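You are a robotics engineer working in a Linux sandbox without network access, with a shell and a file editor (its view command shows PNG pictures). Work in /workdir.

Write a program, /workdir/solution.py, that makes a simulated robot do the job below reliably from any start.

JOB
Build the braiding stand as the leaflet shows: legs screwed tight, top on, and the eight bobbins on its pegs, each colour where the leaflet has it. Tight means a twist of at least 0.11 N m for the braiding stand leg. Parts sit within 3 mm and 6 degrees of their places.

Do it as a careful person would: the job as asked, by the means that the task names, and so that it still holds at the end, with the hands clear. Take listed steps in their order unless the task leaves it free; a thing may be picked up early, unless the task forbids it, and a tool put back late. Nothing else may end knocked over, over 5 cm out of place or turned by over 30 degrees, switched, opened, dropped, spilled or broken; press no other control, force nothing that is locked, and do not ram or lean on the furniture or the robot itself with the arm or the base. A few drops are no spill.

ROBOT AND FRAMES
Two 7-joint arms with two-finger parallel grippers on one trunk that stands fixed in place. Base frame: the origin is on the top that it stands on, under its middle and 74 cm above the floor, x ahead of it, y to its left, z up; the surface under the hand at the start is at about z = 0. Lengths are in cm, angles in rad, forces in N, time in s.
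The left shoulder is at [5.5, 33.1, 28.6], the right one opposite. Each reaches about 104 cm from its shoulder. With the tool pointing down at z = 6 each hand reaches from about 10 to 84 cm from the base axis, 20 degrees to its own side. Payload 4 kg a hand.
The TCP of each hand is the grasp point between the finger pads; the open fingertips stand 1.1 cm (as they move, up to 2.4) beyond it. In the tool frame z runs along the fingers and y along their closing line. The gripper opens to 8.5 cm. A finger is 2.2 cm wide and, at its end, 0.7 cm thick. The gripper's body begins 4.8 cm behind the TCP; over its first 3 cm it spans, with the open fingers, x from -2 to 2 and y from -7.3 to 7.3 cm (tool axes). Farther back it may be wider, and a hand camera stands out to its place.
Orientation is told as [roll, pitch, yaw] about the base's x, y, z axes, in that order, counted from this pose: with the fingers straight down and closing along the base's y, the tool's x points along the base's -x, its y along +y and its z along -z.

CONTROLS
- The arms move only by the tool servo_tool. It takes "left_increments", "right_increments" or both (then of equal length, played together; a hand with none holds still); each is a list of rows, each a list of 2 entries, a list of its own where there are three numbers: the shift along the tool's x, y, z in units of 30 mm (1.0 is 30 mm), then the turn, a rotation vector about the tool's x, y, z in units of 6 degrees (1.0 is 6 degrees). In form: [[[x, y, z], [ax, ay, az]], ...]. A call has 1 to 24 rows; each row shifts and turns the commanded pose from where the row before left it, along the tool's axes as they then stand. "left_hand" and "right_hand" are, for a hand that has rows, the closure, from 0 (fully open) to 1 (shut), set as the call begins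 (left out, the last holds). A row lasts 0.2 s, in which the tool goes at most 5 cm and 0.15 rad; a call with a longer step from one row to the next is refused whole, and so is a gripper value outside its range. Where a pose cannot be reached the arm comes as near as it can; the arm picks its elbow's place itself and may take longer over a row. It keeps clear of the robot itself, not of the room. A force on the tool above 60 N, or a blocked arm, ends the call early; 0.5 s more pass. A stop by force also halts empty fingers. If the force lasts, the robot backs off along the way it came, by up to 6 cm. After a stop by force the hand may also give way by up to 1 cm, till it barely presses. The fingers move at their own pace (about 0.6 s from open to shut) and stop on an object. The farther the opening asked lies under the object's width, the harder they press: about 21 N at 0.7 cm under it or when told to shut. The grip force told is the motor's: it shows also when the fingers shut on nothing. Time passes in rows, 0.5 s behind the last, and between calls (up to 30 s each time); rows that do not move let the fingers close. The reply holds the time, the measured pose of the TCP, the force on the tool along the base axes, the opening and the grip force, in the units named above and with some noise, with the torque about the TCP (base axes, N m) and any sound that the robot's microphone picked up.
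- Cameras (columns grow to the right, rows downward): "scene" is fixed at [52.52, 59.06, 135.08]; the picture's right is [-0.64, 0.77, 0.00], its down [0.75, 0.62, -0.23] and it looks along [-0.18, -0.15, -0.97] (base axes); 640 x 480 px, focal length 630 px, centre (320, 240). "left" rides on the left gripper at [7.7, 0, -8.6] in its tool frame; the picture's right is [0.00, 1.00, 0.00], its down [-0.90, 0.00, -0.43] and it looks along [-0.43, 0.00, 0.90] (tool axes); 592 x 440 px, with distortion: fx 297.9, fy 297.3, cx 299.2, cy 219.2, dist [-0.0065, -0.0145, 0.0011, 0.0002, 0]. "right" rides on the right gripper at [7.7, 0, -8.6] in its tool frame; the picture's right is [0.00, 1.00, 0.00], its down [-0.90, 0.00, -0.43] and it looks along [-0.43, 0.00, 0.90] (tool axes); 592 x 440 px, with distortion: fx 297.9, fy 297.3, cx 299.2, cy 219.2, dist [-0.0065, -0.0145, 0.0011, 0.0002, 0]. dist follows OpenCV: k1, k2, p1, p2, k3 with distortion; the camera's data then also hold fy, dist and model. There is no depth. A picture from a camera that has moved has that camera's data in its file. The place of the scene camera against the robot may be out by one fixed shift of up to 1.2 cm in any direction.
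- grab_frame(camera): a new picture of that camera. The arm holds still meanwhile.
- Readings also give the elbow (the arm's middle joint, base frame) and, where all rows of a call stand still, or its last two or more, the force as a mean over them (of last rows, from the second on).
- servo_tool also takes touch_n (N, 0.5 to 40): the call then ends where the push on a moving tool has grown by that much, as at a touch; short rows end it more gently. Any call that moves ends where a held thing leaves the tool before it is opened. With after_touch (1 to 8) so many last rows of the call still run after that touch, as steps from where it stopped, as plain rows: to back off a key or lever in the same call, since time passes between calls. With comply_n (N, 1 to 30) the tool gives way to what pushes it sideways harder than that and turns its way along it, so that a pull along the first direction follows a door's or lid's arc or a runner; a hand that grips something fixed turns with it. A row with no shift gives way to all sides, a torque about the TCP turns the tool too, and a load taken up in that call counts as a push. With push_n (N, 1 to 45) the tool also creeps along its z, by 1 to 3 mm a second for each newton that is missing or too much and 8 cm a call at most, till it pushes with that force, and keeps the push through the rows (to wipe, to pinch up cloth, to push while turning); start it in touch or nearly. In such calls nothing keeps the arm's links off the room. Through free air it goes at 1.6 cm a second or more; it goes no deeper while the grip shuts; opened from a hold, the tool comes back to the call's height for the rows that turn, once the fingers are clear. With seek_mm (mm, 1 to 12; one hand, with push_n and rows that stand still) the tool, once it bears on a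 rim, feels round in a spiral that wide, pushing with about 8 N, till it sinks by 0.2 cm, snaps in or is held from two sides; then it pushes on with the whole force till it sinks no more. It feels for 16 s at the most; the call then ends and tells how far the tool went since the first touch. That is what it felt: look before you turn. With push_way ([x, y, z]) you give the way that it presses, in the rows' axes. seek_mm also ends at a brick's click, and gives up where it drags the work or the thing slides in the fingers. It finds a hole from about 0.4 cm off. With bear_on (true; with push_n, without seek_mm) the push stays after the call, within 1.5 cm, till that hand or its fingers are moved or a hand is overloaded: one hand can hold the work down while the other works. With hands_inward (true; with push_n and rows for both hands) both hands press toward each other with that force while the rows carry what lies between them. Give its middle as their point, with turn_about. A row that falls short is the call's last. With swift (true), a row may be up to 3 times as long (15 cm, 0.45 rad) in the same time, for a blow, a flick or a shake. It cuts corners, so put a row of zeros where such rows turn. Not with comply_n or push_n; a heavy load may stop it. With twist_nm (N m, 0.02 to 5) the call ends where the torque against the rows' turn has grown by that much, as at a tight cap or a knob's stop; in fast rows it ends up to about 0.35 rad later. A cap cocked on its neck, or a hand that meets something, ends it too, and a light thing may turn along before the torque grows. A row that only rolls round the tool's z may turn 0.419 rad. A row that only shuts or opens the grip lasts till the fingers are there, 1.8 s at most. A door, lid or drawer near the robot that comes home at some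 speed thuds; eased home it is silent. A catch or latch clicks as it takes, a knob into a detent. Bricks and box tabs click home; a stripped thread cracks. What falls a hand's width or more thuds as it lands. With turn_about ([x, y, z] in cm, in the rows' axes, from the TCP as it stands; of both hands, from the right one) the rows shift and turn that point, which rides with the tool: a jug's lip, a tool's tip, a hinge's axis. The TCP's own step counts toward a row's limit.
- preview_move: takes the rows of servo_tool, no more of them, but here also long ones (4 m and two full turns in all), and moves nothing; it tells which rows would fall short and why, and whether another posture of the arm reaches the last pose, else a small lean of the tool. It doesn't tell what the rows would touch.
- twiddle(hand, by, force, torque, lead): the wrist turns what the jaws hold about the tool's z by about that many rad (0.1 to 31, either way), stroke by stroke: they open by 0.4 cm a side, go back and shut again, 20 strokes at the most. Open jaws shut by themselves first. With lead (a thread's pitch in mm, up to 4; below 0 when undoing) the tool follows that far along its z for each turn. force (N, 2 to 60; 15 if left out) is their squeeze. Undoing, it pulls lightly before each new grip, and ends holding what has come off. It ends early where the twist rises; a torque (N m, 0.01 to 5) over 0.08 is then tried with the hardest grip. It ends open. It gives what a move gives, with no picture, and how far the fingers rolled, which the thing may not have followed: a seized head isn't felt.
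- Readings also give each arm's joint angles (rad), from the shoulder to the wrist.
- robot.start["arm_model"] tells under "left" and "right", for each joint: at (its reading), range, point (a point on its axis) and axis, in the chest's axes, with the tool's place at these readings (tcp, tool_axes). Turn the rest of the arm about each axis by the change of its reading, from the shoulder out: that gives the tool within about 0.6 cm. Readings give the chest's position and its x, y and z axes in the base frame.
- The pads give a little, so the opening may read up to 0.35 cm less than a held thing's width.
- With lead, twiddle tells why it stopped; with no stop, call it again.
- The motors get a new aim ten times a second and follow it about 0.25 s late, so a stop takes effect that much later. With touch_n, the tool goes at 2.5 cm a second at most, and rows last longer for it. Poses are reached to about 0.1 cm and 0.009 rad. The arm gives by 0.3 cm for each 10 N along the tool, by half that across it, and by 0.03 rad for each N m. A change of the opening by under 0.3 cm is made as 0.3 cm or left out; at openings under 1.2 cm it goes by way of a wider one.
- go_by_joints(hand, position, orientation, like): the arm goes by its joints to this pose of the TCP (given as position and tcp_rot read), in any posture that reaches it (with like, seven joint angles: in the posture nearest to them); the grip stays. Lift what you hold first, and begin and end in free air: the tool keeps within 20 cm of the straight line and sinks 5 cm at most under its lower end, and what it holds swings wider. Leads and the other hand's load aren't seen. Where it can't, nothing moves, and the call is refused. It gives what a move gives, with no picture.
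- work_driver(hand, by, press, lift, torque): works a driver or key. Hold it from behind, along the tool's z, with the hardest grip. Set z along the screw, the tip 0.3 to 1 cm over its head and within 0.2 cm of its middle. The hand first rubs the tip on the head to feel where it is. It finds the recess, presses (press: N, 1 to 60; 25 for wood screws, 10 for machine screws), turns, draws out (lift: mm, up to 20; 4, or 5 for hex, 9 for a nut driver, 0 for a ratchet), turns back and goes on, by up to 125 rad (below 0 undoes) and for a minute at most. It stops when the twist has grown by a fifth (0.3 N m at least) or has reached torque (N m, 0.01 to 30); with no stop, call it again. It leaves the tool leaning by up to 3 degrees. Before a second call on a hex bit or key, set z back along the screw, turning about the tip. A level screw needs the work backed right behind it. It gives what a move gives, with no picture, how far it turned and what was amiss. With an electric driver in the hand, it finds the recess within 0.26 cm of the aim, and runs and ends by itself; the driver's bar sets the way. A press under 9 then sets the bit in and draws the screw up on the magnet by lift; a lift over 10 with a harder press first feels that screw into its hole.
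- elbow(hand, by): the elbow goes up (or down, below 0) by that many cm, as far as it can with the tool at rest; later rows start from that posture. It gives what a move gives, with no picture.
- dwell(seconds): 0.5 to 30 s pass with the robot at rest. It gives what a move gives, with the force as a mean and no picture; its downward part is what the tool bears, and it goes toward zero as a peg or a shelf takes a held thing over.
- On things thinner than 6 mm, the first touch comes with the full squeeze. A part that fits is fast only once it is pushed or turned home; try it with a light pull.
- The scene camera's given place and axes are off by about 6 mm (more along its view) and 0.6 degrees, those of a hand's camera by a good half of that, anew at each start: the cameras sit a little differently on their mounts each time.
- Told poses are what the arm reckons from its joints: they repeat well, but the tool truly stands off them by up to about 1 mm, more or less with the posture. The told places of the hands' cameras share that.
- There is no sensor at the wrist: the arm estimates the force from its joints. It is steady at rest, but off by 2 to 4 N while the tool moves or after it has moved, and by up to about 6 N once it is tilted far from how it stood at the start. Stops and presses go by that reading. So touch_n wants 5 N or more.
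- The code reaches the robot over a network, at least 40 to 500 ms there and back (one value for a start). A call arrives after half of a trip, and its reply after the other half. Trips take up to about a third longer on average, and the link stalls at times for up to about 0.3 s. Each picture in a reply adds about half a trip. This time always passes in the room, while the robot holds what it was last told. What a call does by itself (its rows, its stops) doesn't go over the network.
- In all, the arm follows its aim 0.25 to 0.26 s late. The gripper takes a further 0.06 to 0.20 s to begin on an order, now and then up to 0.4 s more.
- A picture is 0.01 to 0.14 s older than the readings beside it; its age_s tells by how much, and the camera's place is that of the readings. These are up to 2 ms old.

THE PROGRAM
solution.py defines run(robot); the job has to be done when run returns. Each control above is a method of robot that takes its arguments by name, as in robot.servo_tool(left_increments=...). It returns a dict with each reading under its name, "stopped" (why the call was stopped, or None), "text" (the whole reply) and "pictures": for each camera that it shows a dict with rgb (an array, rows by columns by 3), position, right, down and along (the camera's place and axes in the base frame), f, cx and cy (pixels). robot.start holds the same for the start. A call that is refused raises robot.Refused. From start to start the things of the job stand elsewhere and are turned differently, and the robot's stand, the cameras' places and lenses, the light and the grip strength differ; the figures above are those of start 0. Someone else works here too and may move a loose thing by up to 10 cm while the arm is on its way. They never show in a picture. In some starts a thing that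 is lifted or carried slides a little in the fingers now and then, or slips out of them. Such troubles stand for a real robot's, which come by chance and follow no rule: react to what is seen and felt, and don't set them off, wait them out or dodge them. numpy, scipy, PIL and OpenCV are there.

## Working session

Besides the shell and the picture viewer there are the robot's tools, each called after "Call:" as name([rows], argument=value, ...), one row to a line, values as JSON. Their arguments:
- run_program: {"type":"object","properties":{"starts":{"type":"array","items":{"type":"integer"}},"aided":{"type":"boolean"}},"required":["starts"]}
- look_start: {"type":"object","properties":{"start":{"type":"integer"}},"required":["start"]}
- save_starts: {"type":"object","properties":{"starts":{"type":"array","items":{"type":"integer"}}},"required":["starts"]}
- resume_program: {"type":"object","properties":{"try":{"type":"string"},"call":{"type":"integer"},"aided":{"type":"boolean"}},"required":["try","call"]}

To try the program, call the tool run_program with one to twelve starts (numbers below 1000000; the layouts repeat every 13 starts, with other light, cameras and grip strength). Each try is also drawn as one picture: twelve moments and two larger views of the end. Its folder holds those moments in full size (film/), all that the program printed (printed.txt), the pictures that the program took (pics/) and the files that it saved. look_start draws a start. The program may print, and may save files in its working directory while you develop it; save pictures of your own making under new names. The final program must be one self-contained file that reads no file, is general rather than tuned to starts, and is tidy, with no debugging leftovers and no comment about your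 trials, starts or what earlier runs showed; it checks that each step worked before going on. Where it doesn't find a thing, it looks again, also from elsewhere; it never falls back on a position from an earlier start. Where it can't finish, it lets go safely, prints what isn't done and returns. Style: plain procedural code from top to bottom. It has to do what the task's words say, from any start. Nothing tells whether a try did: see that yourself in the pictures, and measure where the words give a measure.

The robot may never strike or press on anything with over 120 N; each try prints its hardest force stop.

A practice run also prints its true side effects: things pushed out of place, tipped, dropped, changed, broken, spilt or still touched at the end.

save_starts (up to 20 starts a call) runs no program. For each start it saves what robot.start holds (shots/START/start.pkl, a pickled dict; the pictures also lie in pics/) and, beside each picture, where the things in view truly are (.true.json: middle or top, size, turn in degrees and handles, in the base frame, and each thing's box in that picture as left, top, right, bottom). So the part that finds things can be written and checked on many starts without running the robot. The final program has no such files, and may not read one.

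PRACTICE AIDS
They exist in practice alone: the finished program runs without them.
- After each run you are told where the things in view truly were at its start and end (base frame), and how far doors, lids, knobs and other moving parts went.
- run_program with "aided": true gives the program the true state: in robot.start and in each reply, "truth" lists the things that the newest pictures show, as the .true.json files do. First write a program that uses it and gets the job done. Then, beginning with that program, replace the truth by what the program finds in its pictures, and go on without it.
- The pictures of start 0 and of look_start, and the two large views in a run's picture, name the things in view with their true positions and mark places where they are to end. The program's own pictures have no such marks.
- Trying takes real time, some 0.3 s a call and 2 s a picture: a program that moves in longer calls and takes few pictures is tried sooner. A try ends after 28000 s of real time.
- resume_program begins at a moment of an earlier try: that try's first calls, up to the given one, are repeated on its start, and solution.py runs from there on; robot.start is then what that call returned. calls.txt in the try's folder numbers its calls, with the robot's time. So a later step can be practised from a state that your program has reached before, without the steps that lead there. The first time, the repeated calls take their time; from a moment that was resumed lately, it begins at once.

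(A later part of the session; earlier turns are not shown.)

```bash
cd /workdir && ls && wc -l src/*.py dev/src_v1/*.py && cat src/a_head.py src/b_plan.py
```

```text
dev
pics
runs
shots
solution.py
src
start0
v
   100 src/a_head.py
   257 src/b_plan.py
   116 src/c_move.py
   145 src/d_see.py
   276 src/e_find.py
   401 src/f_steps.py
    75 dev/src_v1/a_head.py
   202 dev/src_v1/b_plan.py
   109 dev/src_v1/c_move.py
   145 dev/src_v1/d_see.py
   188 dev/src_v1/e_find.py
   401 dev/src_v1/f_steps.py
  2415 total
"""Build the braiding stand: four legs, eight bobbins, then the top.

The left arm does the work and finds everything with its own camera.
Lengths are in cm, angles in rad, all in the base frame unless said otherwise.

A "stance" is a tool pose with a level closing line: (x, y, z, azimuth, tilt).
The azimuth is the side that the camera is on; a negative tilt lifts that side.
A "post" is an upright cylinder: (x, y, radius, bottom, top). A "ball" is (x, y, z, radius).
A "thing" is a loose part with its colour and its pose (place and axes).
"""
from types import SimpleNamespace

import cv2
import numpy as np
from scipy.sparse import csr_matrix
from scipy.sparse.csgraph import dijkstra
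from scipy.spatial.transform import Rotation

UP = np.array([0.0, 0.0, 1.0])
UPRIGHT = np.eye(3)

# The kit.
FOOT_R, FOOT_H = 11.8, 2.2
LEG_CIRCLE, PEG_CIRCLE = 5.2, 9.21
PEG_R, PEG_TOP = 0.38, 4.6
LEG_BODY, STUD, TENON = 18.0, 1.1, 1.6
PITCH, THREAD = 0.125, 0.375
SEAT = FOOT_H + LEG_BODY
RACK_H, RACK_SHOULDER, TRAY_FLOOR = 4.4, 19.9, 0.4
QUARTERS = [(np.cos(angle), np.sin(angle)) for angle in np.radians(np.arange(45, 360, 90))]
EIGHTHS = [(np.cos(angle), np.sin(angle)) for angle in np.radians(np.arange(22.5, 360, 45))]

# The parts. A leg is measured from the shoulder under its tenon, the other parts from their undersides.
#   radius, low, high: its size          width, opening, lift: how it is gripped and lifted clear
#   seats: its places on the foot        within: how near to its seat it has to sit
#   shape: its edges, as posts           core: points that show its colour       balls: the room that it takes up
#   footing, play: how far it may shift and turn from where it is thought to be, standing and in the fingers
LEG = SimpleNamespace(
    name="leg", radius=1.1, low=-LEG_BODY - STUD, high=TENON, width=2.2, opening=4.4, lift=7.5, within=0.2,
    seats=np.array([(LEG_CIRCLE * x, LEG_CIRCLE * y, SEAT) for x, y in QUARTERS]),
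    shape=np.array([(0, 0, 1.09, -17.9, -0.1), (0, 0, 0.5, 0, 1.39), (0, 0, 0.32, 1.6, 1.6)]),
    core=np.array([(0, 0, z) for z in np.linspace(-17, 1, 10)]),
    balls=np.array([(0, 0, z, 1.2) for z in np.linspace(-17.9, 0.5, 14)]),
    footing=(0.3, 0.3, 0.1, 0.01, 0.01, 0), play=(0.2, 0.2, 0.3, 0.01, 0.01, 0))
BOBBIN = SimpleNamespace(
    name="bobbin", radius=1.8, low=0, high=3.4, width=3.6, opening=4.8, lift=5, within=0.35,
    seats=np.array([(PEG_CIRCLE * x, PEG_CIRCLE * y, FOOT_H) for x, y in EIGHTHS]),
    shape=np.array([(0, 0, 1.8, 2.95, 3.15), (0, 0, 1.6, 0.5, 2.9), (0, 0, 1.8, 0.25, 0.45)]
                   + [(0, 0, radius, 3.37, 3.37) for radius in (1.38, 0.65, 0.4)]),
    core=np.array([(x, y, z) for x, y in QUARTERS for z in (1.2, 2.2, 3.3)]),
    balls=np.array([(0, 0, 1.2, 1.9), (0, 0, 2.2, 1.9)]),
    footing=(0.3, 0.3, 0.2, 0, 0, 0), play=(0.2, 0.2, 0.3, 0.02, 0.02, 0))
TOP = SimpleNamespace(
    name="top", radius=7.8, low=0, high=1.6, width=5.9, opening=7.2, lift=5, within=0.3,
    seats=np.array([(0, 0, SEAT)]),
    shape=np.array([(0, 0, 7.78, 0.3, 1.45), (0, 0, 2.57, 1.58, 1.58)]
                   + [(LEG_CIRCLE * x, LEG_CIRCLE * y, 0.53, 1.58, 1.58) for x, y in QUARTERS]),
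    core=np.array([(r * x, r * y, 1.6) for x, y in EIGHTHS for r in (3.4, 7)]),
    balls=np.array([(r * np.cos(a), r * np.sin(a), 0.8, 1.6) for r in (3, 6.6) for a in np.arange(0, 6.2, 0.39)]),
    footing=(0.5, 0.5, 0, 0, 0, 0.05), play=(0.3, 0.3, 0.3, 0.02, 0.02, 0.02))
ANY_WAY = (0.4, 0.4, 0.2, 0.08, 0.08, 0.08)

# The work: the order of inserts and pegs, the twist for the legs (N m), and how often a step is tried.
HOLE_ORDER, PEG_ORDER = (1, 0, 2, 3), (4, 3, 2, 1, 0, 7, 6, 5)
TWIST = 0.15
TRIES = 7

# The arm.
UPPER_ARM, FOREARM, WRIST = 42.1, 31.4, 30.95
FULL_OPENING = 8.5
DOWN_POSE = np.diag([-1.0, 1.0, -1.0])
STILL = [[0, 0, 0], [0, 0, 0]]
ALL_ROUND = np.radians(np.arange(0, 360, 4))

# The grips: how far under its shoulder a leg is held, a bobbin's place between the pads and the height
# at which it is held, and the distance from the top's middle and the height at which the top is held.
LEG_GRIP = 1.4
PINCH, BOBBIN_GRIP = (0, 0, 1.6), 2.1
BOBBIN_TILTS = np.radians([-64, -58, -52, -46, -40, -34, -28])
TOP_GRIP, TOP_GRIP_Z = 4.73, 2.07

# Where the hand looks from: (bearing from the shoulder in degrees, distance, height), and stances for the leaflet.
LOOKOUTS = [(10, 25, 32), (-45, 25, 36), (-78, 23, 36), (62, 28, 32),
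            (-22, 33, 33), (40, 36, 32), (85, 32, 30), (-62, 34, 37)]
READING_STANCES = [(14, 53, 23, 0.15, 0.75), (17, 48, 26, 0.0, 0.7), (14, 58, 22, 0.45, 0.8)]

# The pictures: each colour's range of hue and its least saturation, and the contrast of a faint edge.
HUES = {"wood": (11, 40, 0.16), "yellow": (41, 68, 0.3), "green": (90, 160, 0.22),
        "blue": (205, 250, 0.3), "red": (-22, 10, 0.3)}
FAINT = 0.12
# How the leaflet's printed colours differ from the brown that they stand on.
INKS = {"yellow": (0.35, 0.46, -0.81), "blue": (-0.65, -0.1, 0.75),
        "red": (0.78, -0.6, -0.18), "green": (-0.76, 0.64, 0.12)}
# The part of the table that is searched.
CELL = 0.25
TABLE = np.dstack(np.meshgrid(np.arange(-4, 50, CELL), np.arange(-22, 82, CELL), 0.0, indexing="ij"))


class Trouble(Exception):
    """A step did not work."""
# ---------------------------------------------------------------- geometry

def wrap(angle, period=2 * np.pi):
    return (angle + period / 2) % period - period / 2


def heading(angle):
    angle = np.asarray(angle, float)
    return np.stack([np.cos(angle), np.sin(angle), 0 * angle], -1)


def turn(vector):
    return Rotation.from_rotvec(vector).as_matrix()


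def turn_between(a, b):
    """The rotation vector that takes axes a to axes b, in a's frame."""
    return Rotation.from_matrix(a.T @ b).as_rotvec()


def axes_of(stance):
    stance = np.asarray(stance, float)
    side, tilt = heading(stance[..., 3]), stance[..., 4, None]
    x = side * np.cos(tilt) - UP * np.sin(tilt)
    z = -side * np.sin(tilt) - UP * np.cos(tilt)
    return np.stack([x, np.cross(z, x), z], -1)


def stances_at(points, azimuths, tilts, offset=(0, 0, 0)):
    """The stances that put the tool-frame point `offset` on one of the points, with each azimuth and tilt."""
    stances = np.array([(*point, azimuth, tilt) for point in np.atleast_2d(points)
                        for tilt in np.atleast_1d(tilts) for azimuth in np.atleast_1d(azimuths)], float)
    stances[:, :3] -= axes_of(stances) @ offset
    return stances


def raised(stance, by):
    return stance + [0, 0, by, 0, 0]


def bearing_of(way):
    return np.arctan2(way[..., 1], way[..., 0])


def patch(centre, radius, step):
    """A level grid of places within `radius` of the centre."""
    steps = np.arange(-int(radius / step), int(radius / step) + 1) * step
    return centre + np.array([(x, y, 0) for x in steps for y in steps if np.hypot(x, y) <= radius])


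# ---------------------------------------------------------------- what is where

def supposing(state, **changes):
    """A copy of the job or of a thing, with these changes."""
    return SimpleNamespace(**{**vars(state), **changes})


def loose(job, part):
    return [thing for thing in job.loose if thing.part is part]


def without(job, thing):
    return supposing(job, loose=[other for other in job.loose if other is not thing])


def stands(thing):
    return thing.axes[2, 2] > 0.995


def middle(thing):
    return thing.place + (thing.part.low + thing.part.high) / 2 * thing.axes[:, 2]


def balls_of(thing):
    balls = thing.part.balls
    return np.column_stack([thing.place + balls[:, :3] @ thing.axes.T, balls[:, 3]])


def posts_of(thing):
    x, y, z = thing.place
    if stands(thing):
        return [(x, y, thing.part.radius, z + thing.part.low, z + thing.part.high)]
    return [(x, y, radius, z - radius, z + radius) for x, y, z, radius in balls_of(thing)]


def seats(job, part):
    """The places of a part on the foot."""
    return job.foot.place + part.seats @ job.foot.axes.T


def obstacles(job):
    """Everything known to stand on the table, as posts."""
    x, y, z = job.shoulder
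    posts = [(x, y, 5.7, 0, 75), (x, y, 7.3, z - 7, z + 9), (-2, 0, 7.5, 0, 100)]
    if job.foot:
        posts.append((*job.foot.place[:2], FOOT_R, 0, FOOT_H))
        posts += [(x, y, PEG_R, z, PEG_TOP) for k, (x, y, z) in enumerate(seats(job, BOBBIN))
                  if ("bobbin", k) not in job.built]
        posts += [(x, y, part.radius, z + part.low, z + part.high) for part in (LEG, BOBBIN, TOP)
                  for k, (x, y, z) in enumerate(seats(job, part)) if (part.name, k) in job.built]
    posts += [(x, y, 3.7, 0, RACK_H) for x, y, _ in job.rack]
    return np.array(posts + [post for thing in job.loose for post in posts_of(thing)])


# ---------------------------------------------------------------- planning

def joints_for(job, stances, flipped):
    """Joint angles of the left arm, elbow up and wrist plain or flipped, and the slack to their limits."""
    stances = np.atleast_2d(stances)
    axes = axes_of(stances)
    wrist = stances[:, :3] - WRIST * axes[:, :, 2] - job.shoulder
    bearing = bearing_of(wrist)
    span = np.linalg.norm(wrist, axis=1)
    bend = np.arccos(np.clip((span ** 2 - UPPER_ARM ** 2 - FOREARM ** 2) / (2 * UPPER_ARM * FOREARM), -1, 1))
    lean = np.arccos(wrist[:, 2] / span) - np.arctan2(FOREARM * np.sin(bend), UPPER_ARM + FOREARM * np.cos(bend))
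    forearm = Rotation.from_euler("ZY", np.stack([bearing, lean + bend], 1)).as_matrix()
    hand = forearm.transpose(0, 2, 1) @ axes
    sign = -1 if flipped else 1
    twist = np.arctan2(sign * hand[:, 1, 2], sign * hand[:, 0, 2])
    flex = np.arccos(np.clip(hand[:, 2, 2], -1, 1))
    roll = np.arctan2(-sign * hand[:, 2, 1], sign * hand[:, 2, 0])
    slack = np.min([2.49 - bend, bend - 0.3, 1.97 - flex, flex - 0.2, 2.9 - abs(twist), 2.9 - abs(roll),
                    2.4 - abs(bearing), (np.hypot(wrist[:, 0], wrist[:, 1]) - 11) / 20], axis=0)
    return np.stack([-bearing, lean, 0 * lean, bend, twist, sign * flex, roll], 1), slack


def unwound(stance, joints):
    """The same stance, with the whole turns of its azimuth as the arm makes them at these joint angles."""
    near = joints[2] - joints[0] - joints[4] - joints[6]
    return np.array([*stance[:3], near + wrap(stance[3] - near), stance[4]])


def fingertip(opening):
    return np.interp(opening, [3.5, 5, 6.5, 8.5], [2.4, 2.25, 1.9, 1.1])


def hand_balls(opening):
    """The hand as balls in the tool frame."""
    half, tip = opening / 2, fingertip(opening)
    elbow = np.array([np.interp(opening, [0, 3.5, 8.5], [5.1, 5.8, 6.1]), np.interp(opening, [0, 3.5, 8.5], [-6.4, -7, -8.5])])
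    balls = [(5, 0, -11.3, 1), (5.9, 0, -15, 2.3), (0, 0, -31, 5.5)] + [(0, 0, z, 3.9) for z in np.arange(-12.5, -28, -3)]
    for s in (-1, 1):
        for x in (-0.7, 0.7):
            balls += [(x, s * (half + 0.35), tip - z, 0.4) for z in (0.4, 1.4)]
            balls += [(x, s * (half + 0.9), tip - z, 0.45) for z in (1.0, 1.8, 2.6, 3.4)]
        balls += [(0, s * (half + 0.75), tip - z, 0.6) for z in (1.2, 2.4)]
        for y, z in np.linspace([half + 1.7, tip - 4.7], elbow, 5):
            balls.append((0, s * y, z, 1.2 if z > -4 else 0.95))
        for y, z in np.linspace([half + 1.0, tip - 4.5], [1.3, -7.6], 4):
            balls += [(x, s * y, z, 0.8) for x in (-1.2, 1.2)]
        balls += [(0, s * 3.8, -8.2, 1.6), (0, s, -6.6, 1.9), (0, s * 2, -8.6, 2), (s * 2.2, 0, -11.2, 1.8),
                  (-4.3, s * 0.8, -9, 1.5), (-4.3, s * 0.8, -11, 1.5), (8, s * 0.7, -9.6, 1.9), (5.9, s * 2.4, -15, 2.3)]
    return np.array(balls)


def clearance(stances, balls, posts):
    """The narrowest gap between the balls and the posts, the table or the leaflet behind the arm."""
    stances = np.atleast_2d(stances)
    at = (stances[:, None, :3] + balls[:, :3] @ axes_of(stances).transpose(0, 2, 1)).astype(np.float32)
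    gap = np.minimum(at[..., 2], 0.94 * at[..., 0] + 0.33 * np.minimum(at[..., 2], 34))
    for x, y, radius, bottom, top in posts.astype(np.float32):
        out = np.hypot(at[..., 0] - x, at[..., 1] - y) - radius
        over = np.maximum(at[..., 2] - top, bottom - at[..., 2])
        gap = np.minimum(gap, np.minimum(np.maximum(out, over), 0) + np.hypot(out.clip(0), over.clip(0)))
    return (gap - balls[:, 3]).min(1)


def distance(a, b):
    return np.linalg.norm((a - b) * [1, 1, 1, 12, 20], axis=-1)


def find_route(job, start, goal, balls):
    """The shortest chain of stances from start to goal that keeps clear and in reach."""
    posts = obstacles(job)
    ends = np.array([start, goal])
    end_gap, end_slack = clearance(ends, balls, posts), joints_for(job, ends, job.flipped)[1]

    def good(stances):
        away = distance(stances[:, None], ends)
        gap = np.minimum(1.4, (end_gap - 0.2 + 0.1 * (away - 3).clip(0)).min(1))
        slack = np.minimum(0, (end_slack - 0.02 + 0.004 * away).min(1))
        return (clearance(stances, balls, posts) >= gap) & (joints_for(job, stances, job.flipped)[1] >= slack)

    def open_way(a, b):
        stances = np.linspace(a, b, int(distance(a, b) / 1.2) + 3)
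        return abs(np.diff(joints_for(job, stances, job.flipped)[0], axis=0)).max() < 0.6 and good(stances).all()

    if open_way(start, goal):
        return [start, goal]
    random = np.random.default_rng(len(posts))
    back = axes_of(ends)[:, :, 2]
    near = [end + [*(way * [-b, -b, 0] + UP * u), 0, 0] for end, way in zip(ends, back)
            for b in (0, 3, 6, 10) for u in (0, 3, 7, 12, 18) if b or u]
    for count, spread in ((300, 1.0), (700, 1.3), (1100, 1.8)):
        share = random.random((12 * count, 1)) * 1.2 - 0.1
        mixed = start + share.clip(0, 1) * (goal - start)
        mixed[::2, :3] += WRIST * (axes_of(mixed)[:, :, 2] - back[0] - share * (back[1] - back[0]))[::2]
        mixed += random.normal(size=mixed.shape) * [7, 7, 0, 0.3, 0.1] * spread * random.random(share.shape) ** 0.5
        mixed[:, 2] += 16 * spread * random.random(len(mixed)) ** 3
        nodes = np.vstack([near, mixed[joints_for(job, mixed, job.flipped)[1] > 0][:4 * count]])
        nodes = np.vstack([ends, nodes[good(nodes)][:count]])
        length = distance(nodes[:, None], nodes)
        cost = length * (1 + length / 12) * (1 + (nodes[:, None, 2] + nodes[:, 2]) / 40) * (length < 16)
        tried = set()
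        for _ in range(count):
            before = dijkstra(csr_matrix(cost), indices=1, return_predecessors=True)[1]
            if before[0] < 0:
                break
            chain = [0]
            while chain[-1] != 1:
                chain.append(before[chain[-1]])
            steps = set(zip(chain, chain[1:]))
            blocked = [(a, b) for a, b in steps - tried if not open_way(nodes[a], nodes[b])]
            tried |= steps
            for a, b in blocked:
                cost[a, b] = cost[b, a] = 0
            if not blocked:
                route = [0]
                while route[-1] < len(chain) - 1:
                    route.append(next(k for k in range(len(chain) - 1, route[-1], -1)
                                      if k == route[-1] + 1 or open_way(nodes[chain[route[-1]]], nodes[chain[k]])))
                return [nodes[chain[k]] for k in route]
    raise Trouble("there is no clear way for the hand")


def room_at(job, stances, opening, lift, flipped):
    """The room that the hand has at each stance and up to `lift` above it, less where the arm can hardly reach."""
    slack = np.min([joints_for(job, raised(stances, by), flipped)[1] for by in (0, lift)], axis=0)
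    room, near = np.full(len(stances), -5.0), slack > -0.03
    if near.any():
        balls, posts = hand_balls(opening), obstacles(job)
        gaps = [clearance(raised(stances[near], by), balls, posts) for by in (0, lift / 2, lift)]
        room[near] = np.min([*gaps, 0.3 + np.maximum(15 * slack[near].clip(max=0), -1) + 5 * slack[near]], axis=0)
    return room


def needs_flip(job, stances, flipped):
    """Whether the wrist has to be flipped or wound back on the way to each stance."""
    twist = joints_for(job, stances, flipped)[0][:, 4]
    return (flipped != job.flipped) | (flipped & (twist * job.reading["left_joint angles"][4] < 0))


def choose(job, stances, part, bonus, flip_cost=0.0):
    """The best of these stances at which the hand has room, and the wrist's posture for it; None if there is none."""
    options = []
    for flipped in (False, True):
        room = room_at(job, stances, part.opening, part.lift, flipped)
        scores = np.where(room > -0.15, room.clip(max=0.8) + bonus - flip_cost * needs_flip(job, stances, flipped), -99)
        options.append((scores.max(), stances[scores.argmax()], flipped))
    score, stance, flipped = max(options, key=lambda option: option[0])
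    print("choose", round(score, 2), stance.round(2), flipped)  # dev
    return (stance, flipped) if score > -20 else None


def gate(job, flipped):
    """A stance high in front of the arm, where the wrist is nearly straight and can be flipped."""
    return stances_at(job.shoulder + [29, 3, 25], 0.1, -1.38 if flipped else -0.52, (0, 0, -WRIST))[0]
```

```bash
cd /workdir && cat src/c_move.py src/d_see.py
```

```text
# ---------------------------------------------------------------- moving

def tool_pose(job, hand="left"):
    reading = job.reading
    axes = Rotation.from_euler("xyz", reading[hand + "_tcp_rot"]).as_matrix() @ DOWN_POSE
    return np.array(reading[hand + "_position"], float), axes


def stance_now(job):
    place, axes = tool_pose(job)
    azimuth = np.arctan2(axes[0, 1], -axes[1, 1])
    tilt = np.arctan2(-axes[:, 2] @ heading(azimuth), -axes[2, 2])
    return unwound([*place, azimuth, tilt], job.reading["left_joint angles"])


def way_to(job, stance):
    """A stance as the goal of a move, in the wrist's present posture."""
    return unwound(stance, joints_for(job, stance, job.flipped)[0][0])


def pose_of(stance):
    return np.array(stance[:3], float), axes_of(stance)


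def rows_through(poses):
    return [[(a.T @ (q - p) / 3).tolist(), (turn_between(a, b) / np.radians(6)).tolist()]
            for (p, a), (q, b) in zip(poses, poses[1:])]


def send(job, rows, hand="left", **options):
    """Play the rows; tell whether they ran to their end."""
    for first in range(0, len(rows), 24):
        job.reading = job.robot.servo_tool(**{hand + "_increments": rows[first:first + 24]}, **options)
        if job.reading["stopped"] or "out of reach" in job.reading["text"]:
            return False
    return True


def glide(job, place, axes, step=2.5, rest=0, hand="left", **options):
    """Go straight to a pose."""
    start, start_axes = tool_pose(job, hand)
    vector = turn_between(start_axes, axes)
    count = int(max(np.linalg.norm(place - start) / step, np.linalg.norm(vector) / 0.13)) + 1
    poses = [(start + t * (place - start), start_axes @ turn(t * vector)) for t in np.linspace(0, 1, count + 1)]
    return send(job, rows_through(poses) + [STILL] * rest, hand, **options)


def settle(job, place, axes, points=((0, 0, 0),), within=0.06):
    """Nudge the tool until these tool-frame points are where the pose puts them."""
    for _ in range(3):
        now, now_axes = tool_pose(job)
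        if np.linalg.norm(now - place + np.array(points) @ (now_axes - axes).T, axis=1).max() < within:
            return
        glide(job, place, axes, step=1.0, rest=1)


def set_opening(job, opening):
    send(job, [STILL], left_hand=float(np.clip(1 - opening / FULL_OPENING, 0, 1)))


def load(job):
    """The held thing in the base frame."""
    place, axes = tool_pose(job)
    return supposing(job.held, place=place + axes @ job.held.place, axes=axes @ job.held.axes)


def in_hand(job, thing):
    """A thing in the tool frame."""
    place, axes = tool_pose(job)
    return supposing(thing, place=axes.T @ (thing.place - place), axes=axes.T @ thing.axes)


def hand_and_load(job):
    balls = hand_balls(job.reading["left_opening"])
    return np.vstack([balls, balls_of(job.held)]) if job.held else balls


def shift(job, way, step=1.5, **options):
    """Move the tool straight without turning it."""
    place, axes = tool_pose(job)
    return glide(job, place + way, axes, step, **options)


def follow(job, route):
    """Move along a route, the slower the less room there is."""
    balls, posts = hand_and_load(job), obstacles(job)
    poses = [tool_pose(job)]
    for a, b in zip(route, route[1:]):
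        stances = np.linspace(a, b, int(distance(a, b) / 0.8) + 2)
        step = np.clip(1.2 * clearance(stances, balls, posts), 1.0, 3.0 if job.held else 4.2)
        change = abs(stances[1] - stances[0])
        rows = np.maximum(np.linalg.norm(change[:3]) / step, np.hypot(*change[3:]) / (0.11 if job.held else 0.135))
        clock = np.cumsum(rows) - rows[0]
        shares = np.interp(np.linspace(0, clock[-1], int(clock[-1]) + 2), clock, np.linspace(0, 1, len(clock)))
        poses += [pose_of(a + share * (b - a)) for share in [*shares[1:], 1]]
    return send(job, rows_through(poses))


def go_by_joints(job, stance, flipped):
    angles = Rotation.from_matrix(axes_of(stance) @ DOWN_POSE).as_euler("xyz")
    job.reading = job.robot.go_by_joints(hand="left", position=stance[:3].tolist(), orientation=angles.tolist(),
                                         like=joints_for(job, stance, flipped)[0][0].tolist())
    job.flipped = flipped


def go_round(job, goal):
    if not follow(job, find_route(job, stance_now(job), way_to(job, goal), hand_and_load(job))):
        raise Trouble("the arm stopped on its way: " + str(job.reading["stopped"] or "out of reach"))


def travel(job, goal, flipped=False):
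    """Bring the hand to a stance by a clear way, flipping the wrist where needed."""
    if needs_flip(job, goal, flipped)[0]:
        go_round(job, gate(job, job.flipped))
        go_by_joints(job, gate(job, flipped), flipped)
    go_round(job, goal)
# ---------------------------------------------------------------- seeing

def look(job):
    """Take a picture with the left hand's camera and prepare its colours and edges."""
    picture = job.robot.grab_frame(camera="left")["pictures"]["left"]
    rgb = cv2.GaussianBlur(picture["rgb"].astype(np.float32), (0, 0), 0.7) + 1
    if job.grey is None:
        job.grey = np.median((rgb / rgb.mean(2, keepdims=True))[:260].reshape(-1, 3), axis=0)
    rgb /= job.grey * np.percentile(rgb[:260], 70)
    hue, saturation, value = cv2.split(cv2.cvtColor(rgb, cv2.COLOR_RGB2HSV))
    colours = {name: (((hue - low) % 360 < high - low) & (saturation > least) & (value > 0.16)).astype(np.float32)
               for name, (low, high, least) in HUES.items()}
    tone = np.log(rgb + 0.15)
    tone = 2 * tone - 1.3 * tone.mean(2, keepdims=True)
    across, down = cv2.Sobel(tone, -1, 1, 0) / 4, cv2.Sobel(tone, -1, 0, 1) / 4
    edges = np.dstack([(across ** 2 - down ** 2).sum(2), 2 * (across * down).sum(2)])
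    edges /= (across ** 2 + down ** 2).sum(2, keepdims=True) + FAINT ** 2
    view = SimpleNamespace(picture=picture, colours=colours, value=value, tone=tone, edges=edges)
    aim(view, job.mount)
    place, axes = tool_pose(job)
    half, tip = job.reading["left_opening"] / 2, fingertip(job.reading["left_opening"])
    hand = ((value < 0.5) & (saturation < 0.3)).astype(np.uint8)
    hand[:int(project(view, place + 2.6 * axes[:, 2] + 1.1 * axes[:, 0])[1])] = 0
    for side in (-1, 1):
        pad = [(x, side * (half + y), tip - z) for x in (-1.1, 1.1) for y in (0.1, 0.8) for z in (0, 3.8)]
        cv2.fillConvexPoly(hand, cv2.convexHull(project(view, place + pad @ axes.T).astype(np.int32)), 1)
    hand[[0, -1]] = hand[:, [0, -1]] = 1
    view.open = 1 - cv2.dilate(cv2.morphologyEx(hand, cv2.MORPH_CLOSE, np.ones((7, 7))), np.ones((5, 5))).astype(np.float32)
    return view


def aim(view, mount):
    """Set the view's place and axes: as told, put right by the error of the camera's mount."""
    told = np.array([view.picture[name] for name in ("right", "down", "along")]).T
    view.place, view.axes = view.picture["position"] + told @ mount[:3], told @ turn(mount[3:])


def project(view, points):
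    lens, seen = view.picture, (points - view.place) @ view.axes
    x, y = (seen[..., k] / seen[..., 2].clip(0.5) for k in (0, 1))
    k1, k2, p1, p2, k3 = lens["dist"]
    r2 = (x * x + y * y).clip(0, 2)
    gain = 1 + r2 * (k1 + r2 * (k2 + r2 * k3))
    pixels = np.stack([lens["f"] * (x * gain + 2 * p1 * x * y + p2 * (r2 + 2 * x * x)) + lens["cx"],
                       lens["fy"] * (y * gain + 2 * p2 * x * y + p1 * (r2 + 2 * y * y)) + lens["cy"]], -1)
    return np.where(seen[..., 2:] > 0.5, pixels, -999)


def sample(image, pixels):
    flat = np.resize(pixels.astype(np.float32), (pixels.size // 2000 + 1, 1000, 2))
    values = cv2.remap(image, flat, None, cv2.INTER_LINEAR).reshape(-1, *image.shape[2:])
    return values[:pixels.size // 2].reshape(*pixels.shape[:-1], *image.shape[2:])


def hidden(points, eye, posts):
    """Which points lie behind a post, as seen from the eye."""
    way, behind = eye - points, np.zeros(points.shape[:-1], bool)
    rise = np.where(abs(way[..., 2]) < 1e-6, 1e-6, way[..., 2])
    low, high = points.reshape(-1, 3).min(0), points.reshape(-1, 3).max(0)
    middle, sight = (low + high)[:2] / 2, np.reshape(eye, (-1, 3))[:, :2] - (low + high)[:2] / 2
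    for x, y, radius, bottom, top in posts:
        passing = ((([x, y] - middle) @ sight.T) / ((sight ** 2).sum(1) + 1e-9)).clip(0, 1)[:, None] * sight + middle - [x, y]
        if top - bottom > 0.1 and np.linalg.norm(passing, axis=1).min() < radius + np.linalg.norm((high - low)[:2]) / 2:
            off = points[..., :2] - [x, y]
            ends = (bottom + 0.03 - points[..., 2]) / rise, (top - 0.03 - points[..., 2]) / rise
            first, last = np.minimum(*ends).clip(0, 1), np.maximum(*ends).clip(0, 1)
            nearest = (-(off * way[..., :2]).sum(-1) / ((way[..., :2] ** 2).sum(-1) + 1e-9)).clip(first, last)
            behind |= (last > first) & (np.linalg.norm(off + nearest[..., None] * way[..., :2], axis=-1) < radius - 0.02)
    return behind


def outline(view, shape, places, axes, posts):
    """Points on the edges of a shape at each of its poses, their pixels, their normals and how much each counts."""
    eye = ((view.place - places)[:, None] @ axes)
    points, steps = [], []
    for x, y, radius, bottom, top in shape:
        round_about = heading(np.linspace(0, 2 * np.pi, int(14 + 9 * radius), endpoint=False))
        for z in {bottom, top}:
            points.append(0 * eye + [x, y, z] + radius * round_about)
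            steps.append(0 * eye + np.cross(UP, round_about) * 2 * np.pi * radius / len(round_about))
        if top - bottom > 1:
            heights, step = np.linspace(bottom + 0.2, top - 0.2, int(4 + 1.5 * (top - bottom)), retstep=True)
            toward = np.arctan2(eye[..., 1] - y, eye[..., 0] - x)
            aside = np.arccos(radius / np.hypot(eye[..., 0] - x, eye[..., 1] - y).clip(radius))
            for side in (-1, 1):
                points.append([x, y, 0] + radius * heading(toward + side * aside) + heights[:, None] * UP)
                steps.append(0 * points[-1] + step * UP * (aside[..., None] > 0))
    points, steps = np.concatenate(points, 1), np.concatenate(steps, 1)
    counts = ~hidden(points, eye, shape)
    points, steps = places[:, None] + points @ axes.transpose(0, 2, 1), steps @ axes.transpose(0, 2, 1)
    pixels = project(view, points)
    along = (project(view, points + 0.01 * steps) - pixels) * 100
    length = np.linalg.norm(along, axis=-1) + 1e-9
    counts = counts * ~hidden(points, view.place, posts) * (sample(view.open, pixels) > 0.99) * (length / 3).clip(0, 1)
    return points, pixels, along[..., ::-1] * [1, -1] / length[..., None], counts


def match(views, shape, places, axes, posts, blur):
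    """How well the edges in the views bear out each pose, from about 0 to 1."""
    axes = np.broadcast_to(axes, (len(places), 3, 3))
    score, total = 0, 8
    for view in views:
        _, pixels, normals, counts = outline(view, shape, places, axes, posts)
        edges = sample(cv2.GaussianBlur(view.edges, (0, 0), blur), pixels)
        x, y = normals[..., 0], normals[..., 1]
        score, total = score + (counts * (edges[..., 0] * (x * x - y * y) + edges[..., 1] * 2 * x * y)).sum(1), total + counts.sum(1)
    return score / total


def fit(job, views, shape, place, axes, spread, posts, reaches=(6, 3, 2), with_mount=False):
    """Draw a shape onto the edges in the views; `spread` tells how far it may shift and turn.

    Gives the pose, the share of its edges that were found, and how many edge points were in sight."""
    scale = np.array([*spread, *with_mount * np.array([0.4, 0.4, 0.4, 0.008, 0.008, 0.008])])
    gone = np.zeros(12)
    for reach in reaches:
        offsets, parts = np.arange(-reach - 1.5, reach + 1.6, 0.5), []
        for view in views:
            points, pixels, normals, counts = (a[0] for a in outline(view, shape, place[None], axes[None], posts))
            points, pixels, normals, counts = (a[counts > 0] for a in (points, pixels, normals, counts))
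            tones = sample(view.tone, pixels[:, None] + offsets[:, None] * normals[:, None])
            seen = (points - view.place) @ view.axes
            slope = np.column_stack([normals, -(normals * seen[:, :2]).sum(1) / seen[:, 2]]) * view.picture["f"] / seen[:, 2:]
            turned = slope @ view.axes.T
            parts.append((np.linalg.norm(tones[:, 4:] - tones[:, :-4], axis=2), counts,
                          np.hstack([turned, np.cross(points - place, turned), -slope, -np.cross(seen, slope)]) * scale))
        steps, counts, slopes = (np.concatenate(a) for a in zip(*parts))
        before, peak, after = steps[:, :-2], steps[:, 1:-1], steps[:, 2:]
        strength = (peak > before) * (peak >= after) * peak ** 2 / (peak ** 2 + FAINT ** 2)
        at = offsets[3:-3] + 0.25 * ((after - before) / (2 * peak - before - after).clip(1e-6)).clip(-1, 1)
        change = np.zeros(12)
        for width in np.geomspace(reach / 2, max(reach / 6, 0.6), 7):
            pull = strength * np.exp(-0.5 * ((at - (slopes @ change)[:, None]) / width) ** 2)
            weight = counts / (pull.sum(1) + 0.3)
            change = np.linalg.solve((slopes.T * weight * pull.sum(1)) @ slopes + 2 * np.eye(12),
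                                     slopes.T @ (weight * (pull * at).sum(1)) - 2 * gone)
        gone += change
        place, axes = place + (change * scale)[:3], turn((change * scale)[3:6]) @ axes
        if with_mount:
            job.mount = job.mount + (change * scale)[6:]
            for view in views:
                aim(view, job.mount)
    found = (strength * (abs(at - (slopes @ change)[:, None]) < 1)).max(1)
    return SimpleNamespace(place=place, axes=axes, found=counts @ found / (counts.sum() + 1), sight=counts.sum())
```

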